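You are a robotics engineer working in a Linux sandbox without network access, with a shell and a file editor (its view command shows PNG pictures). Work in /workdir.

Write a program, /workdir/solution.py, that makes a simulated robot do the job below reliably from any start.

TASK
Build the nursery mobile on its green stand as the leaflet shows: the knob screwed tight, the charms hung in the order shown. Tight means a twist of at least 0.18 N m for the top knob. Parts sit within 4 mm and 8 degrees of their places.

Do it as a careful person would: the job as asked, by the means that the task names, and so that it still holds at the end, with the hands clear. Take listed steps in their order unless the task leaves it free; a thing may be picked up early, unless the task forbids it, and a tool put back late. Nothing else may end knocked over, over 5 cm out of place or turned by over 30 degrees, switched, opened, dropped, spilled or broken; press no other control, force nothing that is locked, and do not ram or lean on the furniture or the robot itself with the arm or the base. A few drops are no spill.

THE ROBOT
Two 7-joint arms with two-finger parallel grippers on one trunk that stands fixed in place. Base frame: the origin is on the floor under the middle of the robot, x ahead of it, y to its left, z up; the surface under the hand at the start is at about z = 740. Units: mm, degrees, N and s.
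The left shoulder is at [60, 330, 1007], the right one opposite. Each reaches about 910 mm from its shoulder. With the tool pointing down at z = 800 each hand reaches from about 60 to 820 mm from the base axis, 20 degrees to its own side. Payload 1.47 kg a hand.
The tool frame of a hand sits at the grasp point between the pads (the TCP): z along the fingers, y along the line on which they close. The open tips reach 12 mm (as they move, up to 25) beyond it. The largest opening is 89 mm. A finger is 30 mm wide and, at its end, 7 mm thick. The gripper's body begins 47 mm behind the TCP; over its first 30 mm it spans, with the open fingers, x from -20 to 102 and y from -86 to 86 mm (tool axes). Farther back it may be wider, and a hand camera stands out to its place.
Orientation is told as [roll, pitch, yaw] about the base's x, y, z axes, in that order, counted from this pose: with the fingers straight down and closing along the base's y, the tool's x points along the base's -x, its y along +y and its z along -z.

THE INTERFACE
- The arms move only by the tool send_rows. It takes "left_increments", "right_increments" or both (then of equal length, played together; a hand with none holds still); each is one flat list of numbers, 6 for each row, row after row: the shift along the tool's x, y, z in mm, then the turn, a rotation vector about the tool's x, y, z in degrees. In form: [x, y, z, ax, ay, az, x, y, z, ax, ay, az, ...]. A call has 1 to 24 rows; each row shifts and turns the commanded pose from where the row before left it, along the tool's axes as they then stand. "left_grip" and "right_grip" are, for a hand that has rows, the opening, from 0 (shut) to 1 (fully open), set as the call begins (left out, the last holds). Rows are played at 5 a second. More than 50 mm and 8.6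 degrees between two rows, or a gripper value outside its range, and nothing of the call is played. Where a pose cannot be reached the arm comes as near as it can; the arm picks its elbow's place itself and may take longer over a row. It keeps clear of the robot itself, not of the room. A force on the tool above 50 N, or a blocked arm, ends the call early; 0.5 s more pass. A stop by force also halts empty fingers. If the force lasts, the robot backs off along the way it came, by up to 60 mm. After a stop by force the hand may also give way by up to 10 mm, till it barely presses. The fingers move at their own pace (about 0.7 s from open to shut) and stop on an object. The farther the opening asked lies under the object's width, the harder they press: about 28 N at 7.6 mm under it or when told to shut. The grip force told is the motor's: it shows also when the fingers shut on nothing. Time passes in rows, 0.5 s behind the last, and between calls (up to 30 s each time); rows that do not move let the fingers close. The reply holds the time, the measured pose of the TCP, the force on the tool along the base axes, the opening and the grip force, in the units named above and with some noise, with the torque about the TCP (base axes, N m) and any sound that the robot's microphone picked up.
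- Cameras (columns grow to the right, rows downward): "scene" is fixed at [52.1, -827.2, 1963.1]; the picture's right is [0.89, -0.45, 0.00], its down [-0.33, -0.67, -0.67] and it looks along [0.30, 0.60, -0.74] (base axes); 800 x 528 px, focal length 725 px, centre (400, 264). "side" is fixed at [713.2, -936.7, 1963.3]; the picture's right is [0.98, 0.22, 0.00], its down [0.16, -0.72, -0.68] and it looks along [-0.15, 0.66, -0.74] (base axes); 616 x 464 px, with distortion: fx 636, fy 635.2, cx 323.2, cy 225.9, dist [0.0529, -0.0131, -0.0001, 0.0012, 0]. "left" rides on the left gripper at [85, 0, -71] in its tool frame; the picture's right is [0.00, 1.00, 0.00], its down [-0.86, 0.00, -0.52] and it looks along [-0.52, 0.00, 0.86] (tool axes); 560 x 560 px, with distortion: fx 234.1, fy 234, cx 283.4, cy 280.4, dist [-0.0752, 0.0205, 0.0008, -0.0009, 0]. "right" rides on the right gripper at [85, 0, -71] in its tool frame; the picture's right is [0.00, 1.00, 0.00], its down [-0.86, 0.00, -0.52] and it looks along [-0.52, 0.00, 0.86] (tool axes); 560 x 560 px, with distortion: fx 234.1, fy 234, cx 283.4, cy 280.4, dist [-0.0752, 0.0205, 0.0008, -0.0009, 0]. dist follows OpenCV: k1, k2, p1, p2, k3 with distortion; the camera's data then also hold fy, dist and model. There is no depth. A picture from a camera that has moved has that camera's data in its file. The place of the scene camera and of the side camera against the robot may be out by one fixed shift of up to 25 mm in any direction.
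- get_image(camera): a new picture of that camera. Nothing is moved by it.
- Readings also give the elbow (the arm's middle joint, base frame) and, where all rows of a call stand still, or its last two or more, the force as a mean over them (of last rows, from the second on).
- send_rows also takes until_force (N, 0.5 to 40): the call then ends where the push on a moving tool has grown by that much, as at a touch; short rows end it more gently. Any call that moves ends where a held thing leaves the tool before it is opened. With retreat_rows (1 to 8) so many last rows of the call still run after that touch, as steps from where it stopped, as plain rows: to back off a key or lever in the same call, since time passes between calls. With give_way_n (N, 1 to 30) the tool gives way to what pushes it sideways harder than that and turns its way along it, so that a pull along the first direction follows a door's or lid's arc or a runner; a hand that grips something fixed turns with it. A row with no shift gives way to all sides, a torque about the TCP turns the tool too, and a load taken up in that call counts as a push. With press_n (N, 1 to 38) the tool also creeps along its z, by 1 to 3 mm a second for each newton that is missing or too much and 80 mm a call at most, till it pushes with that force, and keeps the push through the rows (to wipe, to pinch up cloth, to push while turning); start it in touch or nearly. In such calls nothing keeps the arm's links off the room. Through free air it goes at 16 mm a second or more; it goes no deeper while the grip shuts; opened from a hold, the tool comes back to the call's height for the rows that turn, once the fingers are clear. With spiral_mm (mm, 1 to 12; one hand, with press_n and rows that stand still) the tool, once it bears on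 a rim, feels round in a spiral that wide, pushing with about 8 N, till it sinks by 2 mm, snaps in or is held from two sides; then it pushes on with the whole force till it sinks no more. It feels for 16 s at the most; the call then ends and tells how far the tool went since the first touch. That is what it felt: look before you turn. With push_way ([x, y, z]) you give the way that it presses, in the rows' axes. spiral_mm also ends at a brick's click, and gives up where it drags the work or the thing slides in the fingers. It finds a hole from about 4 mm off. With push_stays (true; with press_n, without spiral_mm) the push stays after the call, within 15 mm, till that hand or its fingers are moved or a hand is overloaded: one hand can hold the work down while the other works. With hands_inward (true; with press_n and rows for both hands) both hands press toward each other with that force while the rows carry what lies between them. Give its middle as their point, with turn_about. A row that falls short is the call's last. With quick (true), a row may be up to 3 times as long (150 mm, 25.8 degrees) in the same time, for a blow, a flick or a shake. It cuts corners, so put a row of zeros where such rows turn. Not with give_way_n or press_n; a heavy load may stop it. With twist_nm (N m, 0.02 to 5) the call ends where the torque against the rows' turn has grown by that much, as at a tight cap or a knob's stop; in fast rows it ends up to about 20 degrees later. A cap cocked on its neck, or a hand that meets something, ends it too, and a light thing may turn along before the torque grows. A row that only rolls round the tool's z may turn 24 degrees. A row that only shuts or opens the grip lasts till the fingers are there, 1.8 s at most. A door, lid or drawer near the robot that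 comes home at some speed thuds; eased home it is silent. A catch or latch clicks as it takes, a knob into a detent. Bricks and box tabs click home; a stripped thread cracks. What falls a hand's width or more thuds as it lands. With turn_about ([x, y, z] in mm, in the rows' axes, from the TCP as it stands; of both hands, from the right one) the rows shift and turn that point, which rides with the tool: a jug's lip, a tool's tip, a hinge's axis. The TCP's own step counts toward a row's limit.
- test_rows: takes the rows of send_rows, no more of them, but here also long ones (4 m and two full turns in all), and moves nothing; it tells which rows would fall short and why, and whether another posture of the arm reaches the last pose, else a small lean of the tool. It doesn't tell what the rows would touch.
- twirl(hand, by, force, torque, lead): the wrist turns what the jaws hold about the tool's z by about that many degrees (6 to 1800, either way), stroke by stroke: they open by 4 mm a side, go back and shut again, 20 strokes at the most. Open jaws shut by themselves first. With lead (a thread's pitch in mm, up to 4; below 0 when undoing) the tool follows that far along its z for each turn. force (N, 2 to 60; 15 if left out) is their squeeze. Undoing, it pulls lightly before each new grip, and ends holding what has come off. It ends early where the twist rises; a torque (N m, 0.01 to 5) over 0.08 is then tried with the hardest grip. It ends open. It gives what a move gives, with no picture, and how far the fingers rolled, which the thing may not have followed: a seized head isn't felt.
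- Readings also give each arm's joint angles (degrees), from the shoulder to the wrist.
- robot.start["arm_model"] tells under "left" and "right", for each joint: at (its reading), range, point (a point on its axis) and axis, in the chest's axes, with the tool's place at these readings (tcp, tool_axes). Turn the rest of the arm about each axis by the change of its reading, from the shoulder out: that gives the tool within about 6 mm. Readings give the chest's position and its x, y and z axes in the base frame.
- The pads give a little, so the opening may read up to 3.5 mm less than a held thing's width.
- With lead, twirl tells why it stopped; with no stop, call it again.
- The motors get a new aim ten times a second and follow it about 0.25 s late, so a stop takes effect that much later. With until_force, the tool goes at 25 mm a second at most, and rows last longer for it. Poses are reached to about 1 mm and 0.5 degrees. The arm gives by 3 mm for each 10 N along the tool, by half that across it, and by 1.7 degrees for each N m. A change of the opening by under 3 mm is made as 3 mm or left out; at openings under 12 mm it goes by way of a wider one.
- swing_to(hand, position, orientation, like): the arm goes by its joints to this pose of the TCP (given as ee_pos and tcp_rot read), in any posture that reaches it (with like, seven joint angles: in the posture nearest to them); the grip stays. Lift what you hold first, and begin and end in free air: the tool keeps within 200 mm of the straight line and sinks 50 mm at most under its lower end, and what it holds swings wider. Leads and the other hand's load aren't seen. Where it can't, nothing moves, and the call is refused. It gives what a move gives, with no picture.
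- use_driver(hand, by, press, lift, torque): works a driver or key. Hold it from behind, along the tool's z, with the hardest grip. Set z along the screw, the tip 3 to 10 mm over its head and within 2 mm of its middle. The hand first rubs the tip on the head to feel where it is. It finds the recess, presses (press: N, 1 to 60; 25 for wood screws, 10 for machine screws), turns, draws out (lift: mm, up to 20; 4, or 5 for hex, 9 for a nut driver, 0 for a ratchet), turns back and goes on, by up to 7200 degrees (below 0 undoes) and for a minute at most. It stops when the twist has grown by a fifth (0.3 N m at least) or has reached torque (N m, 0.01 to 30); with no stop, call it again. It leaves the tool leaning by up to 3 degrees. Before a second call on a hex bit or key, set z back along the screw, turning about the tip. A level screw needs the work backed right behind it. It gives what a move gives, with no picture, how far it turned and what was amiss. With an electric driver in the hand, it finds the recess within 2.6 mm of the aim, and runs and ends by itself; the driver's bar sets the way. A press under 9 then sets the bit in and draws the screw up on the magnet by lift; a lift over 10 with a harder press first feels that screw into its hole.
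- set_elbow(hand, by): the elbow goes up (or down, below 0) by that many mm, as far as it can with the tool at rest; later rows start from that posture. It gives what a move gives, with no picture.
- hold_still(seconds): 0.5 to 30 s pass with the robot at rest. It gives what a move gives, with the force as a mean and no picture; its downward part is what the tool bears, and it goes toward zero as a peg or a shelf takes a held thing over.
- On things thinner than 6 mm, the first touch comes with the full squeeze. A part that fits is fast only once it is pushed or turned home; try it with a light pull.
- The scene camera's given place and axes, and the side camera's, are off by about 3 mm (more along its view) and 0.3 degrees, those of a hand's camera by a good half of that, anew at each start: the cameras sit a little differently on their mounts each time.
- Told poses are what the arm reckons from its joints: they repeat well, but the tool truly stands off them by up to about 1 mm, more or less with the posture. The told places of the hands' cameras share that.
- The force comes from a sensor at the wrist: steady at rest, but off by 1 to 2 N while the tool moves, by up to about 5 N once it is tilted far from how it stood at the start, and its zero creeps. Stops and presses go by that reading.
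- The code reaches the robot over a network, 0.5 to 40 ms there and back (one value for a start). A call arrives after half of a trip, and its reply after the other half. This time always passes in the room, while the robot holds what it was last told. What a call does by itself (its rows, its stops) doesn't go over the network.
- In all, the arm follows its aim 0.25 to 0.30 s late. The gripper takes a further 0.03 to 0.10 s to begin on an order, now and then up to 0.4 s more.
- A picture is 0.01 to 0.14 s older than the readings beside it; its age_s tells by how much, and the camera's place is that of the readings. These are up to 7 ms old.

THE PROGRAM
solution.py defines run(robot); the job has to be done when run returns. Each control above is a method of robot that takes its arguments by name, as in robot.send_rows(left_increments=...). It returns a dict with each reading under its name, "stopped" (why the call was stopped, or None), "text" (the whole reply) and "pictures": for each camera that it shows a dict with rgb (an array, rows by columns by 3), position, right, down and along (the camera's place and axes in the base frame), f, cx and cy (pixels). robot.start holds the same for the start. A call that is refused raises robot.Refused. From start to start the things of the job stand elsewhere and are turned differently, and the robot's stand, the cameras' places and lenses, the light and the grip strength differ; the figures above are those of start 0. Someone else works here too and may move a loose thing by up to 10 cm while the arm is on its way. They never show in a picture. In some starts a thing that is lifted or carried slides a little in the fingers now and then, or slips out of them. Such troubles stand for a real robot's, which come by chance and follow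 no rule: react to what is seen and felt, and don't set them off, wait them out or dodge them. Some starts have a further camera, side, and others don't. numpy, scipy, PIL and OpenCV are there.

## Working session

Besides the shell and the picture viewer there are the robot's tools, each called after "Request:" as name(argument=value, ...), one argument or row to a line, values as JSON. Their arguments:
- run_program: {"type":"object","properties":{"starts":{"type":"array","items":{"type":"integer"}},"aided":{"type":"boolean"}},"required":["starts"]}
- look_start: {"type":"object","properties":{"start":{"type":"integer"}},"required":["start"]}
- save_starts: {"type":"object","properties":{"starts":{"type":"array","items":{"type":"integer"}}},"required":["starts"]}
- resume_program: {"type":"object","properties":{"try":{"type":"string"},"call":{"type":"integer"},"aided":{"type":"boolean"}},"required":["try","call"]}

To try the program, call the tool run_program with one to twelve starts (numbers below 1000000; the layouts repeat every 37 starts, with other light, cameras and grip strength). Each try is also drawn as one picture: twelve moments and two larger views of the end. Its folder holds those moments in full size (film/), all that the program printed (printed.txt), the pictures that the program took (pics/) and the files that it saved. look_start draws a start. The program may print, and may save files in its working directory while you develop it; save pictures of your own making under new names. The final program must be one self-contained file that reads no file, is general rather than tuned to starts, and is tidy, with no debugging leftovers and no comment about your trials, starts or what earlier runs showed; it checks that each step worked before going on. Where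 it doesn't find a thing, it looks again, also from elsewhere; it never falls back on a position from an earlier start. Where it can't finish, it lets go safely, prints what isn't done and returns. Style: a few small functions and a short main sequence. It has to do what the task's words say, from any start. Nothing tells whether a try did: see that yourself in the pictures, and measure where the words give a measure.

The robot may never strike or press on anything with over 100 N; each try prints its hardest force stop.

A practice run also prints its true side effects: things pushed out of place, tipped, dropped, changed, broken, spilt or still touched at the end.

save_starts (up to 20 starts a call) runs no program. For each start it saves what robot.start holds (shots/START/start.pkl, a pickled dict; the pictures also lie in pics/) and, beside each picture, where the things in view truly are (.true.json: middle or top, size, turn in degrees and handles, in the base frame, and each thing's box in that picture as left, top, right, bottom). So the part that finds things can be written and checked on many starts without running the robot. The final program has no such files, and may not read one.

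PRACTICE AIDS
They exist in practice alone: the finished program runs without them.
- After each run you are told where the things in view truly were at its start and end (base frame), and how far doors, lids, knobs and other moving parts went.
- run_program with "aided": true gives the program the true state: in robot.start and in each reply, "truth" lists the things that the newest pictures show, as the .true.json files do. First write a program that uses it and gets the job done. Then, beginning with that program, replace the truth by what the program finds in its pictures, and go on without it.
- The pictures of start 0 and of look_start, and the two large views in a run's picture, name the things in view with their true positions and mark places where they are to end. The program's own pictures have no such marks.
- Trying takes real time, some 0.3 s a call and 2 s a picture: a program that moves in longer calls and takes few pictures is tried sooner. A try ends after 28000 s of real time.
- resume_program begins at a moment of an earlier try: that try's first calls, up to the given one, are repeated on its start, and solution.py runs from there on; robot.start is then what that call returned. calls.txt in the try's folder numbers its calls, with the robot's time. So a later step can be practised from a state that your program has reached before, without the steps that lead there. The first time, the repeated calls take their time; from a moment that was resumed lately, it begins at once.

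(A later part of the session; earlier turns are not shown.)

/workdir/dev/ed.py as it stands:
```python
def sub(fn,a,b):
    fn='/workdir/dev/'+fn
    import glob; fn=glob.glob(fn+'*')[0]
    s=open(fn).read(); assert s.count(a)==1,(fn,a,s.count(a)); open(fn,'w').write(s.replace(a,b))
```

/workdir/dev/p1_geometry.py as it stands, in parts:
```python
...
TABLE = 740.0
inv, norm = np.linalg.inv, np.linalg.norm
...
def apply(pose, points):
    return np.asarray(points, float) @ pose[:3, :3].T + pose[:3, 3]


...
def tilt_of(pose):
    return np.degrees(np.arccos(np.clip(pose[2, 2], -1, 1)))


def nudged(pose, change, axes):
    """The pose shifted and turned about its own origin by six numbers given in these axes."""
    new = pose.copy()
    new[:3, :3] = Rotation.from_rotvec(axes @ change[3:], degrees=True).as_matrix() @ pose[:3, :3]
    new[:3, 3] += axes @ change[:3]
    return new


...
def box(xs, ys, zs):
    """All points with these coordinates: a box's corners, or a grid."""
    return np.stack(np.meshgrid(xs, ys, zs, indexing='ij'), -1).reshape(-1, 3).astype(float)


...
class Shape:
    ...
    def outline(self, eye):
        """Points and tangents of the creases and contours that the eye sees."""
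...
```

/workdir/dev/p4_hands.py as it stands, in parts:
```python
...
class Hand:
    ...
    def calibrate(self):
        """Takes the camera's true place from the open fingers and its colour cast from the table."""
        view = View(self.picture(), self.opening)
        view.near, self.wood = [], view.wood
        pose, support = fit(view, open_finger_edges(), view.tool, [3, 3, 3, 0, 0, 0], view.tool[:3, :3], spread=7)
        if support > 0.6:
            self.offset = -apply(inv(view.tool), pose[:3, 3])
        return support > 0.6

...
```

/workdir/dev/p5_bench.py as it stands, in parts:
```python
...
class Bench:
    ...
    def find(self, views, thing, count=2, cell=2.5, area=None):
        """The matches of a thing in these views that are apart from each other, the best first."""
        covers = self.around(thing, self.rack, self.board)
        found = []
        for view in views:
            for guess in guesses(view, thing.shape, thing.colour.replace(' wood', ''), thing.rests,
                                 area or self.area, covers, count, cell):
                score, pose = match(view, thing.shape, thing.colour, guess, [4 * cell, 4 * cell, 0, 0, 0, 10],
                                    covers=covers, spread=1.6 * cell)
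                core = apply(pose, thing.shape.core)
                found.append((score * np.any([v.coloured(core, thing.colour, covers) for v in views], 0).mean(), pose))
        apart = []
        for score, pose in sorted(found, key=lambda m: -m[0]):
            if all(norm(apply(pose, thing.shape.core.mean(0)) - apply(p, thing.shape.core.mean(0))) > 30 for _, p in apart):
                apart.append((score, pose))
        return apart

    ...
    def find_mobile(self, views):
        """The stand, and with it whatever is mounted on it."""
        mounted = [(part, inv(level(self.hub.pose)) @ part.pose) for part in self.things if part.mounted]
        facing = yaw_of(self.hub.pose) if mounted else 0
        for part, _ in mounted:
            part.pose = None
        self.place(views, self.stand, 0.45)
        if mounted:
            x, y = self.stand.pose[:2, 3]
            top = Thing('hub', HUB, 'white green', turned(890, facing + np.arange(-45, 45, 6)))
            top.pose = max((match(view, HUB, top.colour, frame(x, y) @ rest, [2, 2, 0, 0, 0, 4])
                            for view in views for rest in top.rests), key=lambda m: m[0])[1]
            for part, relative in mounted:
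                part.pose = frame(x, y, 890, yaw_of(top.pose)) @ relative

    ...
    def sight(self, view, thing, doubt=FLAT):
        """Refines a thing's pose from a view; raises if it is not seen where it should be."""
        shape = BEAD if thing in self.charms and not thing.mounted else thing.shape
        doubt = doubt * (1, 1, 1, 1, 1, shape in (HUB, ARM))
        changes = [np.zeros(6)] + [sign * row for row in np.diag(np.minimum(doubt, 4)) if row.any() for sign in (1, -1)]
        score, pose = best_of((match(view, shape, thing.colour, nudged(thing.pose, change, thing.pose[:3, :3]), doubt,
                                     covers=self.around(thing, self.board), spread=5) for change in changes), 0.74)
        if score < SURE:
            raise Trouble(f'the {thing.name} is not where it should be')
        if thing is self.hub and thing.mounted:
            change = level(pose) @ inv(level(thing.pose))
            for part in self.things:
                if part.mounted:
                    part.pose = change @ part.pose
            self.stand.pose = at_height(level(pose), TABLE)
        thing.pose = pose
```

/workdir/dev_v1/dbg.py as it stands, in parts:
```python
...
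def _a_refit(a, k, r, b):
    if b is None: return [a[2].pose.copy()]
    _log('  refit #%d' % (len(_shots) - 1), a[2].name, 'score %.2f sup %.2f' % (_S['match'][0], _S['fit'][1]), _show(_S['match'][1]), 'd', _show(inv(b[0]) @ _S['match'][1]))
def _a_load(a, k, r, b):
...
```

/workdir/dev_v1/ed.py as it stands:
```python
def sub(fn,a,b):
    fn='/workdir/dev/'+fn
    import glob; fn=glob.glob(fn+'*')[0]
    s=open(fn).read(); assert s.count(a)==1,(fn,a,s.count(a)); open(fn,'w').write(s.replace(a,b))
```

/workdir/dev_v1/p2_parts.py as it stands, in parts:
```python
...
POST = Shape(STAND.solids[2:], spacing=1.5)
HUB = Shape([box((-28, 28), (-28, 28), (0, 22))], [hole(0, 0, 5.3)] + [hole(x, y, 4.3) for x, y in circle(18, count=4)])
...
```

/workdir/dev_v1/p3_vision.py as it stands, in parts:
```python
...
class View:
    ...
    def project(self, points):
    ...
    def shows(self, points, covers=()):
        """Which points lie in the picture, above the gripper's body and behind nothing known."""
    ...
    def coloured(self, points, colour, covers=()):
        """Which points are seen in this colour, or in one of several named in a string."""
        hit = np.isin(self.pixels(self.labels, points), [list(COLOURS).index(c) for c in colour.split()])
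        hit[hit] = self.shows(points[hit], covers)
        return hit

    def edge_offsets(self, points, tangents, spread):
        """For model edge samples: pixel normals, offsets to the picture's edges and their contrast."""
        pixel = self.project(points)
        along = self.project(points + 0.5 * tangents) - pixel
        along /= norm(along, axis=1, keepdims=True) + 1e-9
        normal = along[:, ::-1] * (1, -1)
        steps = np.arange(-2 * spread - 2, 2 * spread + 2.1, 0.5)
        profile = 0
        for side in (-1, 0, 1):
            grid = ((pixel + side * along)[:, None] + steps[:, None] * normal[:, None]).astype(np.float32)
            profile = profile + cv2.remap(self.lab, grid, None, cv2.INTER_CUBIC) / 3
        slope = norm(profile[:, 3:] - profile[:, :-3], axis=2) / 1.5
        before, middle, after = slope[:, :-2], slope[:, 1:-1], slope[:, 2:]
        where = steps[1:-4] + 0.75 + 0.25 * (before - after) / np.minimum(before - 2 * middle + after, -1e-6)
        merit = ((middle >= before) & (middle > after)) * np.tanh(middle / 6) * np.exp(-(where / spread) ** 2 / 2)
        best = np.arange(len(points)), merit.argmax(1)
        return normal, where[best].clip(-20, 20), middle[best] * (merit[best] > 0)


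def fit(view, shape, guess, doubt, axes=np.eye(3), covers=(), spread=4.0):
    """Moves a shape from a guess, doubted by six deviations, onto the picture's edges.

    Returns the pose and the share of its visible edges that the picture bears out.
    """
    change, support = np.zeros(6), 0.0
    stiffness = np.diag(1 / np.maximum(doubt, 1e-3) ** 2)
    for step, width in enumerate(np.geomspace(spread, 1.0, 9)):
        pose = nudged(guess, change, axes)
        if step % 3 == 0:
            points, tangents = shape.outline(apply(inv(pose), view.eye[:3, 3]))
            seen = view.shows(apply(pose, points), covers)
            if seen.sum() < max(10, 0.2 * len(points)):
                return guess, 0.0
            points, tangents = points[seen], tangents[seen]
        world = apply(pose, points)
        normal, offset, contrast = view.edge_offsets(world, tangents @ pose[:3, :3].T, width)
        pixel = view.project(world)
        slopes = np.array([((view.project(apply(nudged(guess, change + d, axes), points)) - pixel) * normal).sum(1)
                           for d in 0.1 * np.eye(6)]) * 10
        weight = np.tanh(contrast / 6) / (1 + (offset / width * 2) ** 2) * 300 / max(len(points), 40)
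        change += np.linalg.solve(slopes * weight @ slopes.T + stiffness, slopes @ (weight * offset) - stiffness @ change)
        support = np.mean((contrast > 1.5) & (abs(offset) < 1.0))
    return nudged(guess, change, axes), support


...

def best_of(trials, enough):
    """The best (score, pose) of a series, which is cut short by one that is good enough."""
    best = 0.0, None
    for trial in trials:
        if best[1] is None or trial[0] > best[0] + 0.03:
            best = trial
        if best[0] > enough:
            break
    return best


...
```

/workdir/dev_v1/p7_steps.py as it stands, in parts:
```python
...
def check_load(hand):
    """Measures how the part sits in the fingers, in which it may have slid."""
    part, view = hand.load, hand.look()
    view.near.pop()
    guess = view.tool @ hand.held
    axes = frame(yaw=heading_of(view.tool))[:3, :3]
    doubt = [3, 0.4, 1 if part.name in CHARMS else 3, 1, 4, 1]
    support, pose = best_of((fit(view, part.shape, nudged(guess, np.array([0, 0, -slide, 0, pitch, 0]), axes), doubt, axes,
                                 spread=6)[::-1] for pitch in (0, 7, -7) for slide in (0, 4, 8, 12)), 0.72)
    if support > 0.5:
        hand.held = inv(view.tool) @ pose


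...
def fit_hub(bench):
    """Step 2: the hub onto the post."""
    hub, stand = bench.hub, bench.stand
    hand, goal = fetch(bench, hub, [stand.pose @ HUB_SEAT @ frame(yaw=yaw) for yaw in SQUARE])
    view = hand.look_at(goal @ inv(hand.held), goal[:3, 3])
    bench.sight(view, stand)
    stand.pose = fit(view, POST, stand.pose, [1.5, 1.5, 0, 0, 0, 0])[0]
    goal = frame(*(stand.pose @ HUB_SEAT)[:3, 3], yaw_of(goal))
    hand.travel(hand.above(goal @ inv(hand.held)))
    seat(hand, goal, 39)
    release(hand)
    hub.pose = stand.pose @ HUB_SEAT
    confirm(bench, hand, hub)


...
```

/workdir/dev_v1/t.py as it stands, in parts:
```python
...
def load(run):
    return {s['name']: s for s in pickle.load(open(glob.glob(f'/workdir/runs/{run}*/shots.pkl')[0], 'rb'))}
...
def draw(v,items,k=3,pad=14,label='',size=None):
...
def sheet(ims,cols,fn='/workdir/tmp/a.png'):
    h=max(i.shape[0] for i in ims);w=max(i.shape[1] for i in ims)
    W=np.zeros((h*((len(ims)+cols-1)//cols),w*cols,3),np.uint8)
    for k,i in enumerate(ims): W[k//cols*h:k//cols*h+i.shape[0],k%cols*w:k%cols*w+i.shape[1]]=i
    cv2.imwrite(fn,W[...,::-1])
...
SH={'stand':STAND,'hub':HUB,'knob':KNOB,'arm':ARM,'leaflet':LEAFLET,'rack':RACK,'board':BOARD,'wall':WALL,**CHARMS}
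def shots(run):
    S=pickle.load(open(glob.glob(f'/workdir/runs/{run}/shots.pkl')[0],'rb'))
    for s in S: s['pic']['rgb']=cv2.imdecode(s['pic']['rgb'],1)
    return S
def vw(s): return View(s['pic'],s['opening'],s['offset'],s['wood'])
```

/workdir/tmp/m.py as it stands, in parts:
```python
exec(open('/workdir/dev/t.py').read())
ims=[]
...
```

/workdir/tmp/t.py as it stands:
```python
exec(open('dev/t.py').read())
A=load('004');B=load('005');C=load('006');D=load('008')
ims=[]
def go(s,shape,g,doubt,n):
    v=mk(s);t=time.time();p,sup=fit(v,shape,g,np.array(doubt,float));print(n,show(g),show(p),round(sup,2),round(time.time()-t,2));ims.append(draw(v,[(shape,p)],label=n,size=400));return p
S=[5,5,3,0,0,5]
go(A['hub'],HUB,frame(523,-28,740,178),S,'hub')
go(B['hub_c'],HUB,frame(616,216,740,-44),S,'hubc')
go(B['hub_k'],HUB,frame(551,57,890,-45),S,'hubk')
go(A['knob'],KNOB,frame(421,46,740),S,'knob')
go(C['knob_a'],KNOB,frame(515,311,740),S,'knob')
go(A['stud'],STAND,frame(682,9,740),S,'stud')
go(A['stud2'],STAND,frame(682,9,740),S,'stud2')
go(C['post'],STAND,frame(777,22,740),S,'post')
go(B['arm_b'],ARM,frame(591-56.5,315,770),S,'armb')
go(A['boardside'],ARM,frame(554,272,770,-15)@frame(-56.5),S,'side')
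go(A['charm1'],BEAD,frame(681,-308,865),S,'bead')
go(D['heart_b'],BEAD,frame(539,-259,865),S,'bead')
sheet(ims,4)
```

Request:
run_program(
  starts=[1,2,3,4,5,6],
  aided=true,
)

```text
start 1: the program ran to its end; ended at 440 s after 301 calls; force stops 0; side effects: none; picture: runs/016_start1/film.png
truly, at the start (base frame, mm): mobile stand middle [697.0, 12.0, 835.0], turned 97.0 degrees; mobile hub middle [485.0, 7.0, 751.0], turned -52.0 degrees; mobile arm middle [593.0, 300.0, 766.0], turned -4.0 degrees; mobile arm middle [589.0, 251.0, 766.0], turned -4.0 degrees; mobile arm middle [586.0, 201.0, 766.0], turned -4.0 degrees; mobile arm middle [582.0, 151.0, 766.0], turned -4.0 degrees; star charm middle [526.0, -297.0, 828.0], turned -64.0 degrees; cloud charm middle [469.0, -177.0, 832.0], turned -64.0 degrees; moon charm middle [554.0, -356.0, 827.0], turned -64.0 degrees; heart charm middle [497.0, -237.0, 827.0], turned -64.0 degrees; top knob middle [426.0, 240.0, 756.0], turned 24.0 degrees; charm stand middle [502.0, -271.0, 804.0], turned -154.0 degrees; parts board middle [589.0, 226.0, 755.0], turned -94.0 degrees
truly, at the end (base frame, mm): mobile stand middle [620.0, 20.0, 835.0], turned 97.0 degrees; mobile hub middle [620.0, 21.0, 901.0], turned -70.0 degrees; mobile arm middle [575.0, 299.0, 766.0], turned 0.0 degrees; mobile arm middle [589.0, 251.0, 766.0], turned -4.0 degrees; mobile arm middle [751.0, 137.0, 766.0], turned 158.0 degrees; mobile arm middle [744.0, 102.0, 750.0], turned -117.0 degrees; star charm middle [495.0, -310.0, 807.0], turned -65.0 degrees; cloud charm middle [468.0, -177.0, 832.0], turned -65.0 degrees; moon charm middle [526.0, 39.0, 755.0], turned 108.0 degrees; heart charm middle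 [478.0, -177.0, 867.0], turned 178.0 degrees; top knob middle [620.0, 20.0, 943.0], turned -20.0 degrees; charm stand middle [502.0, -271.0, 804.0], turned -154.0 degrees

start 2: the program ran to its end; ended at 430 s after 295 calls; force stops 0; side effects: none; picture: runs/016_start2/film.png
truly, at the start (base frame, mm): mobile stand middle [731.0, -43.0, 835.0], turned 87.0 degrees; mobile hub middle [533.0, 97.0, 751.0], turned -97.0 degrees; mobile arm middle [461.0, 379.0, 766.0], turned 18.0 degrees; mobile arm middle [477.0, 331.0, 766.0], turned 18.0 degrees; mobile arm middle [493.0, 284.0, 766.0], turned 18.0 degrees; mobile arm middle [509.0, 236.0, 766.0], turned 18.0 degrees; star charm middle [550.0, -309.0, 828.0], turned -64.0 degrees; cloud charm middle [491.0, -191.0, 832.0], turned -64.0 degrees; moon charm middle [579.0, -368.0, 827.0], turned -64.0 degrees; heart charm middle [520.0, -250.0, 827.0], turned -64.0 degrees; top knob middle [451.0, 531.0, 756.0], turned 55.0 degrees; parts board middle [487.0, 308.0, 755.0], turned -72.0 degrees; charm stand middle [526.0, -284.0, 804.0], turned -154.0 degrees
truly, at the end (base frame, mm): mobile stand middle [440.0, 20.0, 835.0], turned 87.0 degrees; mobile hub middle [439.0, 20.0, 901.0], turned -172.0 degrees; mobile arm middle [472.0, 384.0, 766.0], turned 18.0 degrees; mobile arm middle [477.0, 331.0, 766.0], turned 18.0 degrees; mobile arm middle [400.0, 155.0, 746.0], turned 136.0 degrees; mobile arm middle [445.0, 134.0, 753.0], turned -11.0 degrees; star charm middle [472.0, -283.0, 768.0], turned 78.0 degrees; cloud charm middle [555.0, -239.0, 765.0], turned 95.0 degrees; moon charm middle [410.0, 22.0, 771.0], turned 168.0 degrees; heart charm middle [404.0, -190.0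, 747.0], turned -171.0 degrees; top knob middle [440.0, 20.0, 943.0], turned -29.0 degrees; parts board middle [487.0, 308.0, 755.0], turned -72.0 degrees; charm stand middle [526.0, -284.0, 804.0], turned -153.0 degrees

start 3: the program ran to its end; ended at 437 s after 289 calls; force stops 0; side effects: none; picture: runs/016_start3/film.png
truly, at the start (base frame, mm): mobile stand middle [682.0, 9.0, 835.0], turned 64.0 degrees; mobile hub middle [523.0, -28.0, 751.0], turned 178.0 degrees; mobile arm middle [591.0, 418.0, 766.0], turned -15.0 degrees; mobile arm middle [579.0, 369.0, 766.0], turned -15.0 degrees; mobile arm middle [566.0, 321.0, 766.0], turned -15.0 degrees; mobile arm middle [554.0, 272.0, 766.0], turned -15.0 degrees; star charm middle [648.0, -365.0, 828.0], turned -120.0 degrees; cloud charm middle [714.0, -250.0, 832.0], turned -120.0 degrees; moon charm middle [616.0, -422.0, 827.0], turned -120.0 degrees; heart charm middle [681.0, -308.0, 827.0], turned -120.0 degrees; top knob middle [421.0, 46.0, 756.0], turned 135.0 degrees; parts board middle [574.0, 345.0, 755.0], turned -105.0 degrees; charm stand middle [656.0, -331.0, 804.0], turned 150.0 degrees; nursery mobile leaflet middle [833.0, 347.0, 873.0], turned -92.0 degrees
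truly, at the end (base frame, mm): mobile stand middle [501.0, -160.0, 835.0], turned 64.0 degrees; mobile hub middle [501.0, -160.0, 901.0], turned 179.0 degrees; mobile arm middle [600.0, 413.0, 766.0], turned -14.0 degrees; mobile arm middle [579.0, 369.0, 766.0], turned -15.0 degrees; mobile arm middle [551.0, 210.0, 753.0], turned -39.0 degrees; mobile arm middle [643.0, -140.0, 753.0], turned 177.0 degrees; star charm middle [575.0, -419.0, 757.0], turned -169.0 degrees; cloud charm middle [596.0, -268.0, 754.0], turned -20.0 degrees; moon charm middle [637.0, -273.0, 754.0], turned 89.0 degrees; heart charm middle [679.0, -200.0, 768.0], turned 76.0 degrees; top knob middle [501.0, -160.0, 943.0], turned 107.0 degrees

start 4: the program ran to its end; ended at 429 s after 298 calls; force stops 0; side effects: mobile heart on the floor; picture: runs/016_start4/film.png
truly, at the start (base frame, mm): mobile stand middle [771.0, -148.0, 835.0], turned 59.0 degrees; mobile hub middle [599.0, -93.0, 751.0], turned -59.0 degrees; mobile arm middle [631.0, 396.0, 766.0], turned 8.0 degrees; mobile arm middle [638.0, 347.0, 766.0], turned 8.0 degrees; mobile arm middle [645.0, 297.0, 766.0], turned 8.0 degrees; mobile arm middle [652.0, 248.0, 766.0], turned 8.0 degrees; star charm middle [508.0, -329.0, 828.0], turned -95.0 degrees; cloud charm middle [520.0, -197.0, 832.0], turned -95.0 degrees; moon charm middle [503.0, -394.0, 827.0], turned -95.0 degrees; heart charm middle [514.0, -263.0, 827.0], turned -95.0 degrees; top knob middle [490.0, 323.0, 756.0], turned 77.0 degrees; charm stand middle [501.0, -295.0, 804.0], turned 175.0 degrees; parts board middle [643.0, 322.0, 755.0], turned -82.0 degrees
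truly, at the end (base frame, mm): mobile stand middle [506.0, 21.0, 835.0], turned 59.0 degrees; mobile hub middle [507.0, 21.0, 901.0], turned -78.0 degrees; mobile arm middle [640.0, 398.0, 766.0], turned 8.0 degrees; mobile arm middle [638.0, 347.0, 766.0], turned 8.0 degrees; mobile arm middle [544.0, 101.0, 753.0], turned -16.0 degrees; mobile arm middle [568.0, -147.0, 750.0], turned 171.0 degrees; star charm middle [453.0, -214.0, 768.0], turned 115.0 degrees; cloud charm middle [750.0, -34.0, 747.0], turned 103.0 degrees; moon charm middle [482.0, -108.0, 757.0], turned 88.0 degrees; heart charm middle [491.0, -12.0, 7.0], turned -83.0 degrees; top knob middle [520.0, 305.0, 756.0], turned 92.0 degrees; charm stand middle [501.0, -295.0, 804.0], turned 175.0 degrees

start 5: the program ran to its end; ended at 415 s after 294 calls; force stops 0; side effects: none; picture: runs/016_start5/film.png
truly, at the start (base frame, mm): mobile stand middle [534.0, 127.0, 835.0], turned -86.0 degrees; mobile hub middle [414.0, 282.0, 751.0], turned 87.0 degrees; mobile arm middle [572.0, 504.0, 766.0], turned -8.0 degrees; mobile arm middle [565.0, 455.0, 766.0], turned -8.0 degrees; mobile arm middle [558.0, 405.0, 766.0], turned -8.0 degrees; mobile arm middle [551.0, 356.0, 766.0], turned -8.0 degrees; star charm middle [592.0, -221.0, 828.0], turned -97.0 degrees; cloud charm middle [609.0, -90.0, 832.0], turned -97.0 degrees; moon charm middle [584.0, -286.0, 827.0], turned -97.0 degrees; heart charm middle [601.0, -156.0, 827.0], turned -97.0 degrees; top knob middle [398.0, 121.0, 756.0], turned -58.0 degrees; parts board middle [563.0, 430.0, 755.0], turned -98.0 degrees; charm stand middle [587.0, -187.0, 804.0], turned 173.0 degrees; nursery mobile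 leaflet middle [810.0, 441.0, 873.0], turned -88.0 degrees
truly, at the end (base frame, mm): mobile stand middle [561.0, 140.0, 835.0], turned -86.0 degrees; mobile hub middle [561.0, 140.0, 901.0], turned 26.0 degrees; mobile arm middle [579.0, 501.0, 766.0], turned -7.0 degrees; mobile arm middle [565.0, 455.0, 766.0], turned -8.0 degrees; mobile arm middle [533.0, 289.0, 746.0], turned 0.0 degrees; mobile arm middle [509.0, 260.0, 753.0], turned -117.0 degrees; star charm middle [561.0, -216.0, 807.0], turned -98.0 degrees; cloud charm middle [798.0, -8.0, 747.0], turned -2.0 degrees; moon charm middle [507.0, 260.0, 759.0], turned -167.0 degrees; heart charm middle [511.0, -171.0, 760.0], turned 78.0 degrees; top knob middle [561.0, 140.0, 943.0], turned -59.0 degrees; end knob middle [460.0, -626.0, 761.0], turned 28.0 degrees

start 6: the program ran to its end; ended at 397 s after 285 calls; force stops 0; side effects: none; picture: runs/016_start6/film.png
truly, at the start (base frame, mm): mobile stand middle [479.0, 9.0, 835.0], turned -79.0 degrees; mobile hub middle [434.0, 236.0, 751.0], turned 32.0 degrees; mobile arm middle [569.0, 355.0, 766.0], turned 6.0 degrees; mobile arm middle [574.0, 306.0, 766.0], turned 6.0 degrees; mobile arm middle [579.0, 256.0, 766.0], turned 6.0 degrees; mobile arm middle [584.0, 206.0, 766.0], turned 6.0 degrees; star charm middle [608.0, -288.0, 828.0], turned -89.0 degrees; cloud charm middle [606.0, -156.0, 832.0], turned -89.0 degrees; moon charm middle [609.0, -353.0, 827.0], turned -89.0 degrees; heart charm middle [607.0, -222.0, 827.0], turned -89.0 degrees; top knob middle [749.0, 433.0, 756.0], turned 86.0 degrees; charm stand middle [597.0, -255.0, 804.0], turned -179.0 degrees; parts board middle [578.0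, 281.0, 755.0], turned -84.0 degrees
truly, at the end (base frame, mm): mobile stand middle [479.0, 9.0, 835.0], turned -79.0 degrees; mobile hub middle [479.0, 8.0, 902.0], turned 10.0 degrees; mobile arm middle [589.0, 357.0, 772.0], turned 5.0 degrees; mobile arm middle [574.0, 305.0, 766.0], turned 6.0 degrees; mobile arm middle [548.0, 86.0, 746.0], turned -9.0 degrees; mobile arm middle [405.0, -5.0, 904.0], turned -170.0 degrees; star charm middle [474.0, -264.0, 747.0], turned -7.0 degrees; cloud charm middle [539.0, 37.0, 768.0], turned -72.0 degrees; moon charm middle [517.0, 12.0, 771.0], turned 12.0 degrees; heart charm middle [527.0, -309.0, 750.0], turned -2.0 degrees; top knob middle [586.0, 226.0, 765.0], turned 170.0 degrees
```

```bash
cd /workdir; cat > tmp/v1.py <<'E'
exec(open('/workdir/dev/t.py').read())
ims=[]
for n in range(1,7):
    S=shots(f'016_start{n}'); I=pickle.load(open(f'/workdir/runs/016_start{n}/index.pkl','rb'))
    print(n,[(a,b if b is None else b.round().tolist()[:2],d-c) for a,b,c,d in I])
    for name,spot,a,b in I[:-1]:
        if name=='knob' and n not in(4,6): continue
        best=max(range(a,b),key=lambda k: -abs(vw(S[k]).project(np.r_[spot[:2],750][None])[0]-(280,200)).sum()) if b>a else None
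        if best is None: continue
        v=vw(S[best]); u,w=v.project(np.r_[spot[:2],750][None])[0].astype(int)
        im=cv2.copyMakeBorder(S[best]['pic']['rgb'],200,200,200,200,0)[w+200-115:w+200+115,u+200-115:u+200+115].copy()
        cv2.putText(im,f'{n} {name}',(2,11),0,0.4,(255,255,0),1); ims.append(im)
sheet(ims[:24],6); sheet(ims[24:],6,'/workdir/tmp/b.png')
E
python3 tmp/v1.py
```

```text
1 [('arm', [689.0, 43.0], 4), ('arm', [598.0, 145.0], 4), ('arm', [591.0, 301.0], 4), ('knob', [619.0, 22.0], 4), ('heart', [472.0, -182.0], 4), ('moon', [556.0, -54.0], 4), ('cloud', [455.0, -184.0], 4), ('star', [495.0, -311.0], 4), ('survey', None, 6)]
2 [('arm', [429.0, 92.0], 4), ('arm', [453.0, 187.0], 4), ('arm', [459.0, 378.0], 4), ('knob', [438.0, 20.0], 4), ('heart', [491.0, -265.0], 4), ('moon', [508.0, -218.0], 4), ('cloud', [532.0, -58.0], 4), ('star', [459.0, -118.0], 4), ('survey', None, 6)]
3 [('arm', [574.0, -161.0], 4), ('arm', [550.0, 189.0], 4), ('arm', [589.0, 418.0], 2), ('knob', [501.0, -160.0], 4), ('heart', [653.0, -290.0], 4), ('moon', [565.0, -316.0], 4), ('cloud', [641.0, -162.0], 4), ('star', [547.0, -318.0], 4), ('survey', None, 6)]
4 [('arm', [522.0, -51.0], 4), ('arm', [589.0, 212.0], 4), ('arm', [629.0, 396.0], 4), ('knob', [490.0, 322.0], 4), ('heart', [371.0, -8.0], 4), ('moon', [472.0, -226.0], 4), ('cloud', [582.0, -47.0], 4), ('star', [472.0, -326.0], 4), ('survey', None, 6)]
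5 [('arm', [530.0, 205.0], 4), ('arm', [552.0, 301.0], 4), ('arm', [570.0, 505.0], 4), ('knob', [561.0, 139.0], 4), ('heart', [530.0, -83.0], 4), ('moon', [499.0, 267.0], 4), ('cloud', [642.0, 88.0], 4), ('star', [559.0, -217.0], 4), ('survey', None, 6)]
6 [('arm', [406.0, -5.0], 4), ('arm', [531.0, 165.0], 4), ('arm', [567.0, 355.0], 4), ('knob', [613.0, 222.0], 4), ('heart', [573.0, -222.0], 4), ('moon', [503.0, -51.0], 4), ('cloud', [585.0, -100.0], 4), ('star', [502.0, -130.0], 4), ('survey', None, 6)]
```

View /workdir/tmp/a.png

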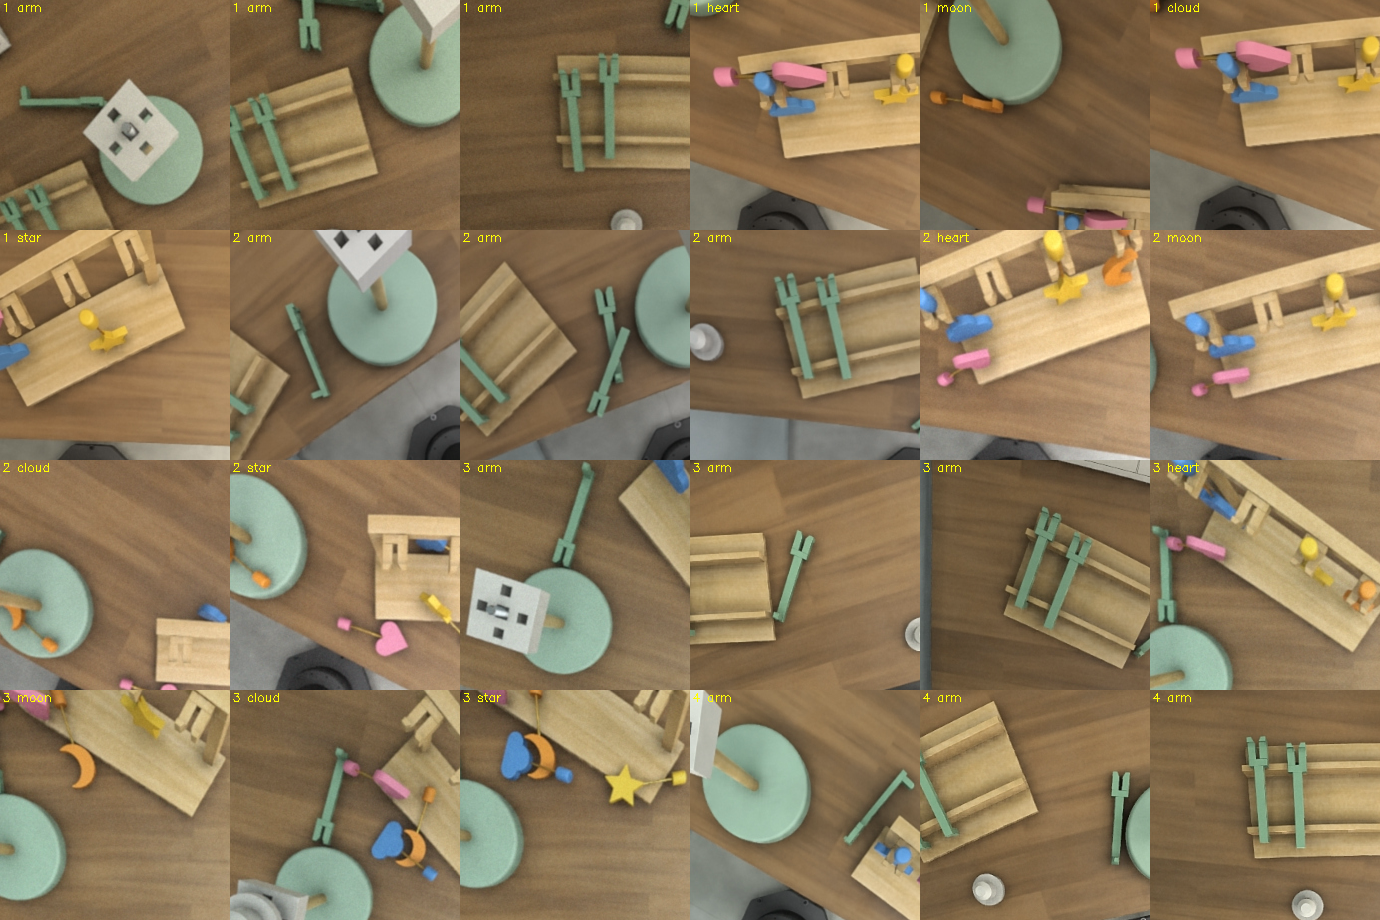

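View /workdir/tmp/b.png

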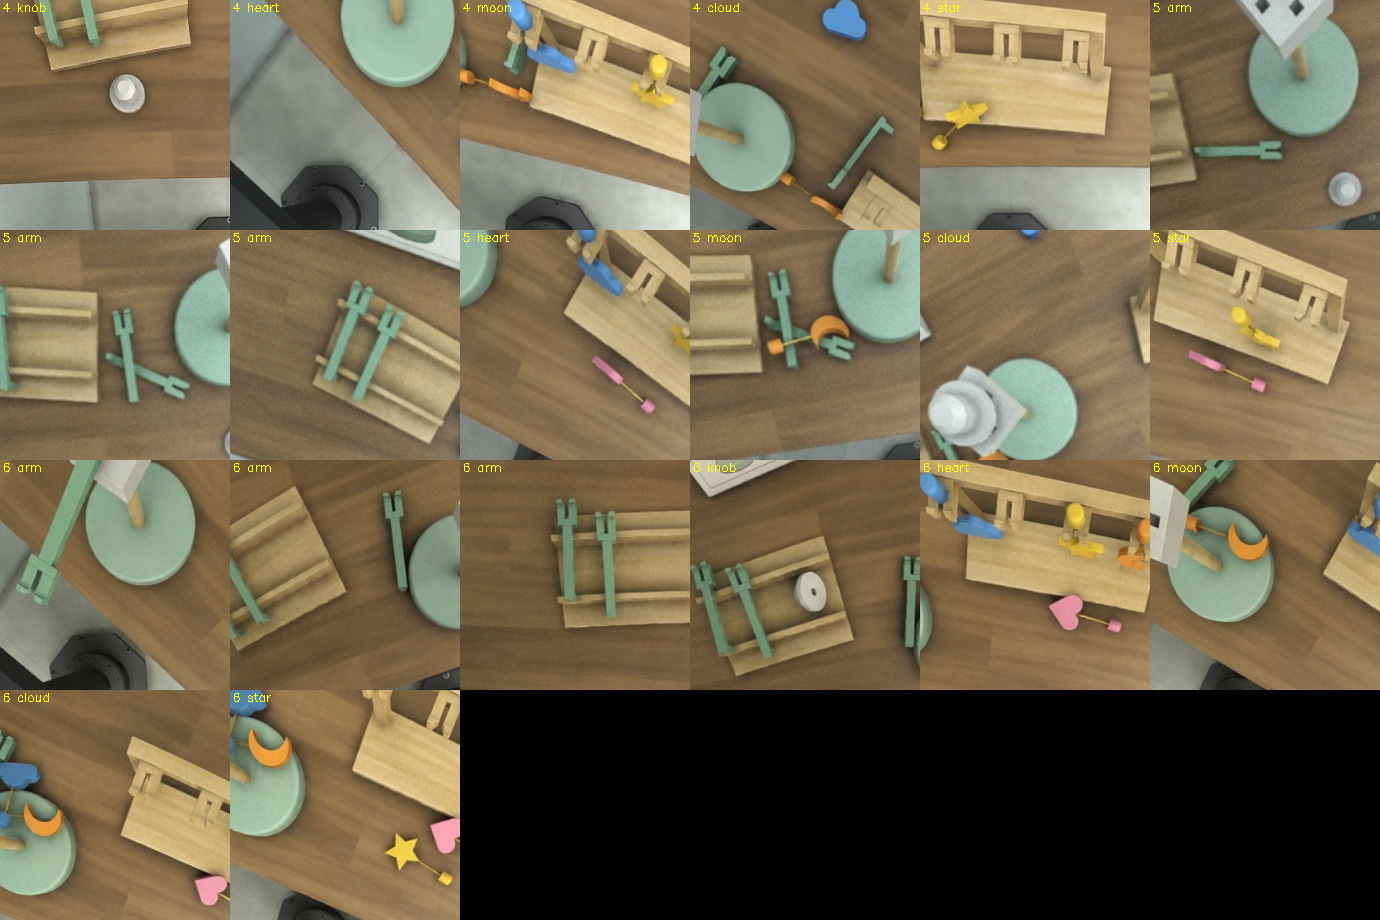

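```bash
cd /workdir; cat > tmp/e3.py <<'E'
import sys,re; sys.path.insert(0,'/workdir/dev')
from ed import sub
s=open('/workdir/dev/p3_vision.py').read()
a=s.index('def fit(view'); b=s.index('def best_of')
s=s[:a]+'''def fit(views, shape, guess, doubt, axes=np.eye(3), covers=(), spread=4.0):
    """Moves a shape from a guess, doubted by six deviations, onto the pictures' edges.

    Returns the share of its visible edges that the pictures bear out, and the pose.
    """
    change, support = np.zeros(6), 0.0
    stiffness = np.diag(1 / np.maximum(doubt, 1e-3) ** 2)
    for step, width in enumerate(np.geomspace(spread, 1.0, 9)):
        pose = nudged(guess, change, axes)
        if step % 3 == 0:
            outlines = [(view, *edges) for view in views if (edges := view.outline(shape, pose, covers))]
            if not outlines:
                return 0.0, guess
        probes = [nudged(guess, change + d, axes) for d in 0.1 * np.eye(6)]
        rows = []
        for view, points, tangents in outlines:
            pixel, normal, offset, contrast = view.edge_offsets(apply(pose, points), tangents @ pose[:3, :3].T, width)
            rows.append([offset, contrast, *(10 * ((view.project(apply(p, points)) - pixel) * normal).sum(1) for p in probes)])
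        offset, contrast, *slopes = np.hstack(rows)
        weight = np.tanh(contrast / 6) / (1 + (offset / width * 2) ** 2) * 300 / max(len(offset), 40)
        pull = slopes * weight
        change += np.linalg.solve(pull @ np.transpose(slopes) + stiffness, pull @ offset - stiffness @ change)
        support = np.mean((contrast > 1.5) & (abs(offset) < 1.0))
    return support, nudged(guess, change, axes)


def colour_share(views, points, colour, covers):
    """How much of what the views show of these points has the colour."""
    return (sum(view.coloured(points, colour, covers).sum() for view in views)
            / max(sum(view.shows(points, covers).sum() for view in views), 1))


def match(views, shape, colour, guess, doubt, axes=np.eye(3), covers=(), spread=4.0):
    """Fits a shape and scores it from 0 to 1 by its edges and its colour; returns (score, pose)."""
    support, pose = fit(views, shape, guess, doubt, axes, covers, spread)
    return support * min(1.0, colour_share(views, apply(pose, shape.core), colour, covers) / 0.8), pose


'''+s[b:]
s=s.replace('''    def edge_offsets(self, points, tangents, spread):
        """For model edge samples: pixel normals, offsets''','''    def outline(self, shape, pose, covers):
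        """The points and tangents of a shape's edges that the picture shows, unless they are too few."""
        points, tangents = shape.outline(apply(inv(pose), self.eye[:3, 3]))
        seen = self.shows(apply(pose, points), covers)
        return (points[seen], tangents[seen]) if seen.sum() >= max(10, 0.2 * len(points)) else None

    def edge_offsets(self, points, tangents, spread):
        """For model edge samples: pixels, their normals, offsets''').replace('return normal, where[best]','return pixel, normal, where[best]')
s=s.rstrip()+'''


def colour_field(views, colour, covers, area):
    """A function that tells for points in space how much the views see a patch of the colour there."""
    xs, ys = np.arange(area[0], area[1], 2), np.arange(area[2], area[3], 2)
    patches = []
    for view in views:
        patch = view.coloured(box(xs, ys, [TABLE]), colour, covers).reshape(len(xs), -1).astype(np.float32)
        patches.append(np.pad(cv2.GaussianBlur(patch, (0, 0), 1.5) - cv2.blur(patch, (61, 61)), 1))

    def field(points):
        total = 0
        for view, patch in zip(views, patches):
            eye = view.eye[:3, 3]
            reach = (eye[2] - TABLE) / (eye[2] - points[..., 2])
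            i, j = (((eye[k] + (points[..., k] - eye[k]) * reach - area[2 * k]) / 2 + 1.5).astype(int) for k in (0, 1))
            total = total + patch[i.clip(0, len(xs) + 1), j.clip(0, len(ys) + 1)]
        return total - np.maximum(TABLE + 1 - points[..., 2], 0)

    return field


def tumbled_guesses(field, shape, area, count=30):
    """Poses, turned any way at all, in which a shape best fills a colour field; found by climbing from random ones."""
    rng = np.random.default_rng(0)
    middle = shape.core.mean(0)
    core = rng.choice(shape.core - middle, 80)

    def placed(turns, places):
        return core @ turns.transpose(0, 2, 1) + places[:, None]

    seeds = rng.uniform((area[0], area[2], TABLE), (area[1], area[3], 945), (1000000, 3))
    seeds = seeds[np.argsort(-field(seeds))[:400]]
    turns = Rotation.random(30000, rng).as_matrix()
    places = rng.choice(seeds, len(turns)) - np.einsum('nij,nj->ni', turns, rng.choice(core, len(turns)))
    scores = field(placed(turns, places)).mean(1)
    turns, places, scores = (values[np.argsort(-scores)[:300]] for values in (turns, places, scores))
    for step in np.geomspace(8, 1, 150):
        twist = rng.normal(0, step, places.shape) * 40 / np.sqrt(core.var(0).sum() - core.var(0))
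        new_turns = turns @ Rotation.from_rotvec(twist, degrees=True).as_matrix()
        new_places = places + rng.normal(0, step / 2, places.shape)
        new_scores = field(placed(new_turns, new_places)).mean(1)
        gains = new_scores > scores
        turns[gains], places[gains], scores[gains] = new_turns[gains], new_places[gains], new_scores[gains]
    points, poses = placed(turns, places), []
    while len(poses) < count and scores.max() > 0.3:
        k = scores.argmax()
        poses.append(np.vstack([np.c_[turns[k], places[k] - turns[k] @ middle], (0, 0, 0, 1)]))
        scores[norm(points - points[k], axis=2).max(1) < 7] = 0
    return poses
'''
open('/workdir/dev/p3_vision.py','w').write(s)
sub('p4','pose, support = fit(view, open','support, pose = fit([view], open')
sub('p5','score, pose = match(view, thing.shape','score, pose = match([view], thing.shape')
sub('p5','(match(view, HUB','(match([view], HUB')
sub('p5','best_of((match(view, shape','best_of((match([view], shape')
sub('p7','(fit(view, part.shape','(fit([view], part.shape')
sub('p7','spread=6)[::-1]','spread=6)')
sub('p7','fit(view, POST, stand.pose, [1.5, 1.5, 0, 0, 0, 0])[0]','fit([view], POST, stand.pose, [1.5, 1.5, 0, 0, 0, 0])[1]')
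s=open('/workdir/dev/dbg.py').read().replace("_S['fit'][1]","_S['fit'][0]"); open('/workdir/dev/dbg.py','w').write(s)
E
python3 tmp/e3.py; nproc
cat > tmp/v2.py <<'E'
exec(open('/workdir/dev/t.py').read())
from multiprocessing import Pool
cv2.setNumThreads(1)
TN={'arm':'mobile arm','knob':'top knob'}
def job(arg):
    n,k=arg
    S=shots(f'016_start{n}'); I=pickle.load(open(f'/workdir/runs/016_start{n}/index.pkl','rb'))
    name,spot,a,b=I[k]; V=[vw(s) for s in S[a:b]]
    known=[(nm,SH[nm],p) for nm,p,m in S[a]['things'] if p is not None]
    colour={'arm':'green','knob':'white'}.get(name,name)
    same=[(s,p) for nm,s,p in known if nm in {'green':('arm','stand','leaflet'),'white':('hub','leaflet','wall')}.get(colour,('leaflet',))]
    covers=[(s,p) for nm,s,p in known if nm not in('board','rack')]
    area=(spot[0]-250,spot[0]+250,spot[1]-250,spot[1]+250)
    t=time.time()
    f=colour_field(V,colour,same,area); G=tumbled_guesses(f,SH[name],area); t1=time.time()
    M=[match(V,SH[name],colour,g,[4,4,4,8,8,8],covers=covers) for g in G]; t2=time.time()
    if not M: return f'{n} {name} none',np.zeros((170,170,3),np.uint8)
    j=int(np.argmax([m[0] for m in M])); sc,p=M[j]
    c=np.vstack(SH[name].solids); mid=apply(p,(c.min(0)+c.max(0))/2)
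    T=[x for s in S[a:b] for x in (s['truth'] or []) if x['name']==TN.get(name,name+' charm')]
    x=min(T,key=lambda x:norm(x['centre']-mid)) if T else None
    v=max(V,key=lambda v:len((v.outline(SH[name],p,covers) or [[]])[0]))
    return f'{n} {name:5s} {sc:.2f} #{j:2d} mid {mid.round()} tilt {tilt_of(p):4.0f} low {apply(p,c)[:,2].min():.1f} | '+(f"err {(mid-x['centre']).round(1)} tilt {x['tilt']}" if x else '')+f' t {t1-t:.1f} {t2-t1:.1f}', draw(v,[(SH[name],p)],size=170,label=f'{n} {name} {sc:.2f}')
if __name__=='__main__':
    R=Pool(4).map(job,[(n,k) for n in range(1,7) for k in range(8)])
    for r in R: print(r[0])
    sheet([r[1] for r in R],8)
E
OMP_NUM_THREADS=1 python3 tmp/v2.py
```

```text
2
1 arm   0.80 # 3 mid [743. 101. 751.] tilt   89 low 740.9 | err [-0.8 -1.3  1.1] tilt 90 t 1.7 9.7
1 arm   0.85 #24 mid [751. 136. 765.] tilt  176 low 746.2 | err [ 0.1 -1.4 -1.4] tilt 174 t 1.7 9.1
1 arm   0.82 # 3 mid [576. 299. 767.] tilt    4 low 753.2 | err [ 0.8 -0.2  1.4] tilt 0 t 1.4 9.3
1 knob  0.35 # 4 mid [624.  18. 947.] tilt  118 low 929.4 | err [ 3.7 -2.1  4.5] tilt 0 t 1.5 7.2
1 heart 0.76 # 4 mid [ 478. -177.  869.] tilt   93 low 843.5 | err [0.  0.1 1.5] tilt 93 t 1.4 7.8
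1 moon  0.76 # 1 mid [526.  40. 757.] tilt   99 low 741.2 | err [-0.4  1.   2.5] tilt 98 t 1.4 6.6
1 cloud 0.27 # 5 mid [ 466. -177.  843.] tilt    2 low 791.7 | err [-1.5 -0.3 10.9] tilt 0 t 1.5 5.6
1 star  0.79 # 3 mid [ 495. -310.  807.] tilt    0 low 753.0 | err [ 0.4 -0.1  0.3] tilt 0 t 1.6 5.3
2 arm   0.84 # 1 mid [453. 149. 751.] tilt   91 low 741.0 | err [-0.1 -1.2  1.1] tilt 90 t 1.7 10.1
2 arm   0.84 # 7 mid [399. 153. 748.] tilt   12 low 739.3 | err [-1.1 -1.5  1.6] tilt 9 t 1.7 9.4
2 arm   0.83 # 2 mid [472. 384. 768.] tilt    4 low 753.5 | err [0.5 0.3 1.7] tilt 0 t 1.5 8.9
2 knob  0.30 #19 mid [337.  68. 748.] tilt  120 low 730.4 | err [-103.4   47.8 -195.1] tilt 0 t 1.4 9.6
2 heart 0.78 # 4 mid [ 444. -169.  769.] tilt  114 low 739.7 | err [-0.6  0.4  0.7] tilt 113 t 1.3 8.1
2 moon  0.27 # 8 mid [419. -25. 812.] tilt  153 low 758.9 | err [  8.8 -47.1  40.7] tilt 88 t 1.3 5.7
2 cloud 0.62 # 1 mid [ 554. -238.  766.] tilt   97 low 740.9 | err [-0.8  0.8  1.2] tilt 97 t 1.2 6.6
2 star  0.81 # 3 mid [ 471. -283.  769.] tilt  113 low 741.2 | err [-1.2  0.4  1.4] tilt 114 t 1.5 5.3
3 arm   0.86 #21 mid [ 645. -140.  754.] tilt  179 low 741.5 | err [2.2 1.  1.5] tilt 179 t 1.4 9.9
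3 arm   0.88 # 2 mid [552. 211. 753.] tilt  179 low 740.0 | err [1.1 1.1 0.2] tilt 179 t 1.4 9.5
3 arm   0.90 # 1 mid [602. 417. 767.] tilt   13 low 752.1 | err [1.8 3.7 0.6] tilt 0 t 1.0 4.9
3 knob  0.29 #27 mid [343.  23. 764.] tilt   77 low 736.1 | err [-158.3  183.2 -179. ] tilt 0 t 1.6 9.4
3 heart 0.85 # 7 mid [ 680. -199.  770.] tilt  114 low 740.7 | err [1.5 1.2 1.7] tilt 113 t 1.3 7.8
3 moon  0.75 # 5 mid [ 646. -261.  756.] tilt   83 low 744.2 | err [2.8 0.4 2.3] tilt 81 t 1.5 6.4
3 cloud 0.87 # 6 mid [ 598. -267.  756.] tilt   81 low 743.4 | err [1.6 1.3 1.8] tilt 80 t 1.4 6.1
3 star  0.89 #14 mid [ 576. -418.  759.] tilt   89 low 751.2 | err [1.4 1.  1.9] tilt 90 t 1.5 5.4
4 arm   0.81 # 2 mid [ 569. -147.  751.] tilt   97 low 739.6 | err [1.1 0.2 1.4] tilt 90 t 1.3 10.0
4 arm   0.91 # 0 mid [543. 100. 753.] tilt  178 low 740.2 | err [-0.7 -0.6  0. ] tilt 179 t 1.6 9.3
4 arm   0.86 #14 mid [639. 398. 767.] tilt    7 low 752.9 | err [-1.  -0.1  1. ] tilt 0 t 1.6 9.1
4 knob  0.88 #29 mid [520. 304. 756.] tilt    0 low 740.6 | err [-0.1 -0.9  0.2] tilt 0 t 1.6 9.6
4 heart 0.02 #25 mid [319. -41. 767.] tilt   91 low 741.5 | err [-172.5  -29.4  760.5] tilt 88 t 1.5 6.4
4 moon  0.75 # 1 mid [ 482. -108.  758.] tilt   98 low 743.0 | err [0.4 0.4 1.3] tilt 97 t 1.5 6.0
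4 cloud 0.93 #15 mid [750. -34. 749.] tilt   87 low 741.3 | err [0.1 0.  1.6] tilt 88 t 1.4 6.1
4 star  0.87 #11 mid [ 454. -214.  769.] tilt  114 low 740.4 | err [ 1.  -0.2  0.8] tilt 114 t 1.3 5.1
5 arm   0.83 # 9 mid [496. 259. 752.] tilt  178 low 739.3 | err [ 1.  -0.8 -0.6] tilt 179 t 1.7 9.6
5 arm   0.86 # 2 mid [534. 284. 747.] tilt    9 low 739.7 | err [ 0.7 -1.3  0.7] tilt 9 t 1.8 9.5
5 arm   0.83 # 4 mid [580. 501. 767.] tilt    2 low 752.7 | err [1.5 0.4 0.8] tilt 0 t 1.6 8.9
5 knob  0.26 # 2 mid [341. 270. 750.] tilt  159 low 732.9 | err [-219.7  130.3 -192.7] tilt 0 t 1.5 9.6
5 heart 0.90 # 5 mid [ 512. -172.  762.] tilt  104 low 741.3 | err [ 1.5 -0.6  2. ] tilt 104 t 1.3 7.5
5 moon  0.81 # 6 mid [508. 260. 759.] tilt   77 low 742.1 | err [ 0.9  0.2 -0.1] tilt 77 t 1.5 6.5
5 cloud 0.86 #13 mid [799.  -8. 748.] tilt   88 low 739.9 | err [ 0.7 -0.2  0.7] tilt 88 t 1.6 5.6
5 star  0.83 # 1 mid [ 562. -217.  807.] tilt    0 low 752.4 | err [ 1.  -0.8 -0.2] tilt 0 t 1.3 4.9
6 arm   0.91 #21 mid [405.  -4. 905.] tilt    5 low 895.3 | err [-0.3 -0.2  1. ] tilt 5 t 1.8 8.7
6 arm   0.88 #16 mid [546.  80. 747.] tilt   10 low 738.9 | err [ 0.  -1.2  0.6] tilt 9 t 1.7 8.4
6 arm   0.83 # 0 mid [589. 357. 773.] tilt   13 low 761.8 | err [ 0.1 -0.8  1.4] tilt 13 t 1.4 9.1
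6 knob  0.93 # 5 mid [586. 226. 765.] tilt  122 low 748.6 | err [ 0.1 -0.5  0.5] tilt 121 t 1.5 10.1
6 heart 0.90 # 2 mid [ 530. -304.  751.] tilt   94 low 739.5 | err [-0.8  1.3  0. ] tilt 93 t 0.8 4.5
6 moon  0.78 # 3 mid [516.  13. 772.] tilt   89 low 765.0 | err [-0.5  1.3  1. ] tilt 88 t 1.3 5.3
6 cloud 0.87 # 3 mid [539.  38. 769.] tilt   63 low 742.1 | err [0.3 1.2 1.1] tilt 63 t 1.5 6.1
6 star  0.87 # 1 mid [ 474. -263.  748.] tilt   88 low 740.7 | err [-0.1  1.4  0.5] tilt 88 t 0.9 3.0
```

```bash
cd /workdir; grep -hB1 "slipped" runs/014_start*/log.txt | grep send_rows | cut -c1-230 | head -4; python3 - <<'E'
import pickle,numpy as np
s=pickle.load(open('/workdir/shots/0/start.pkl','rb'))
print(s['arm_model']['left']['range'], s['arm_model']['right']['range'])
S=pickle.load(open('/workdir/tmp/stock.pkl','rb')); k=list(S)[0]; print(type(S),k,type(S[k]))
E
cat tmp/pl.py
```

```text
 284.1 c178     send_rows left {} [707.  396.2 883.4] F [-0.2, 0.4, -0.4] w 0.0 J [-1 41 -7 73  5 67 -1] stopped in row 5 (left hand): the held thing left the tool; the commanded pose is now the 
 554.5 c293     send_rows right {} [ 526.2 -440.7  983.4] F [-0.2, -0.8, -0.7] w 0.0 J [ -3 -14 -12 137   8  32 -24] stopped in row 4 (right hand): the held thing left the tool; the commanded pose is now the
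[[-175.0, 175.0], [-116.0, 118.0], [-175.0, 175.0], [-3.0, 181.0], [-175.0, 175.0], [-95.0, 178.0], [-175.0, 175.0]] [[-175.0, 175.0], [-116.0, 118.0], [-175.0, 175.0], [-3.0, 181.0], [-175.0, 175.0], [-95.0, 178.0], [-175.0, 175.0]]
<class 'dict'> 0 <class 'tuple'>
exec(open('/workdir/dev/t.py').read())
ST=pickle.load(open('tmp/stock.pkl','rb'))
class R: pass
ims=[]
for n,(poses,area) in ST.items():
    t0=time.time()
    r=R(); r.start=pickle.load(open(f'shots/{n}/start.pkl','rb'))
    b=Bench(r); b.area=area
    for t,p in zip(b.things,poses): t.pose=p
    here=frame(*b.stand.pose[:3,3],b.left.azimuth(b.stand.pose)+47)
    s=choose_site(b)
    im=np.full((260,180,3),255,np.uint8)
    def px(p): return np.c_[(p[:,0]-280)/4.0,(620-p[:,1])/4.0].astype(np.int32)
    def dr(shape,pose,c):
        for so in shape.solids: cv2.polylines(im,[cv2.convexHull(px(apply(pose,so)))],True,c)
    for t in b.things: dr(t.shape,t.pose,(0,0,0))
    cv2.line(im,(int((area[0]-280)/4),0),(int((area[0]-280)/4),260),(150,150,150))
    dr(STAND,s,(255,0,0))
    for so in sockets(s@HUB_SEAT): dr(ARM,so,(255,0,0))
    cv2.putText(im,'%d %.1f>%.1f'%(n,site_cost(b,here),site_cost(b,s)),(2,255),0,0.45,(0,0,255),1); ims.append(im)
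    print(n,'%.0f mm %.1fs'%(distance(s,here),time.time()-t0),end='; ')
sheet(ims,9)
```

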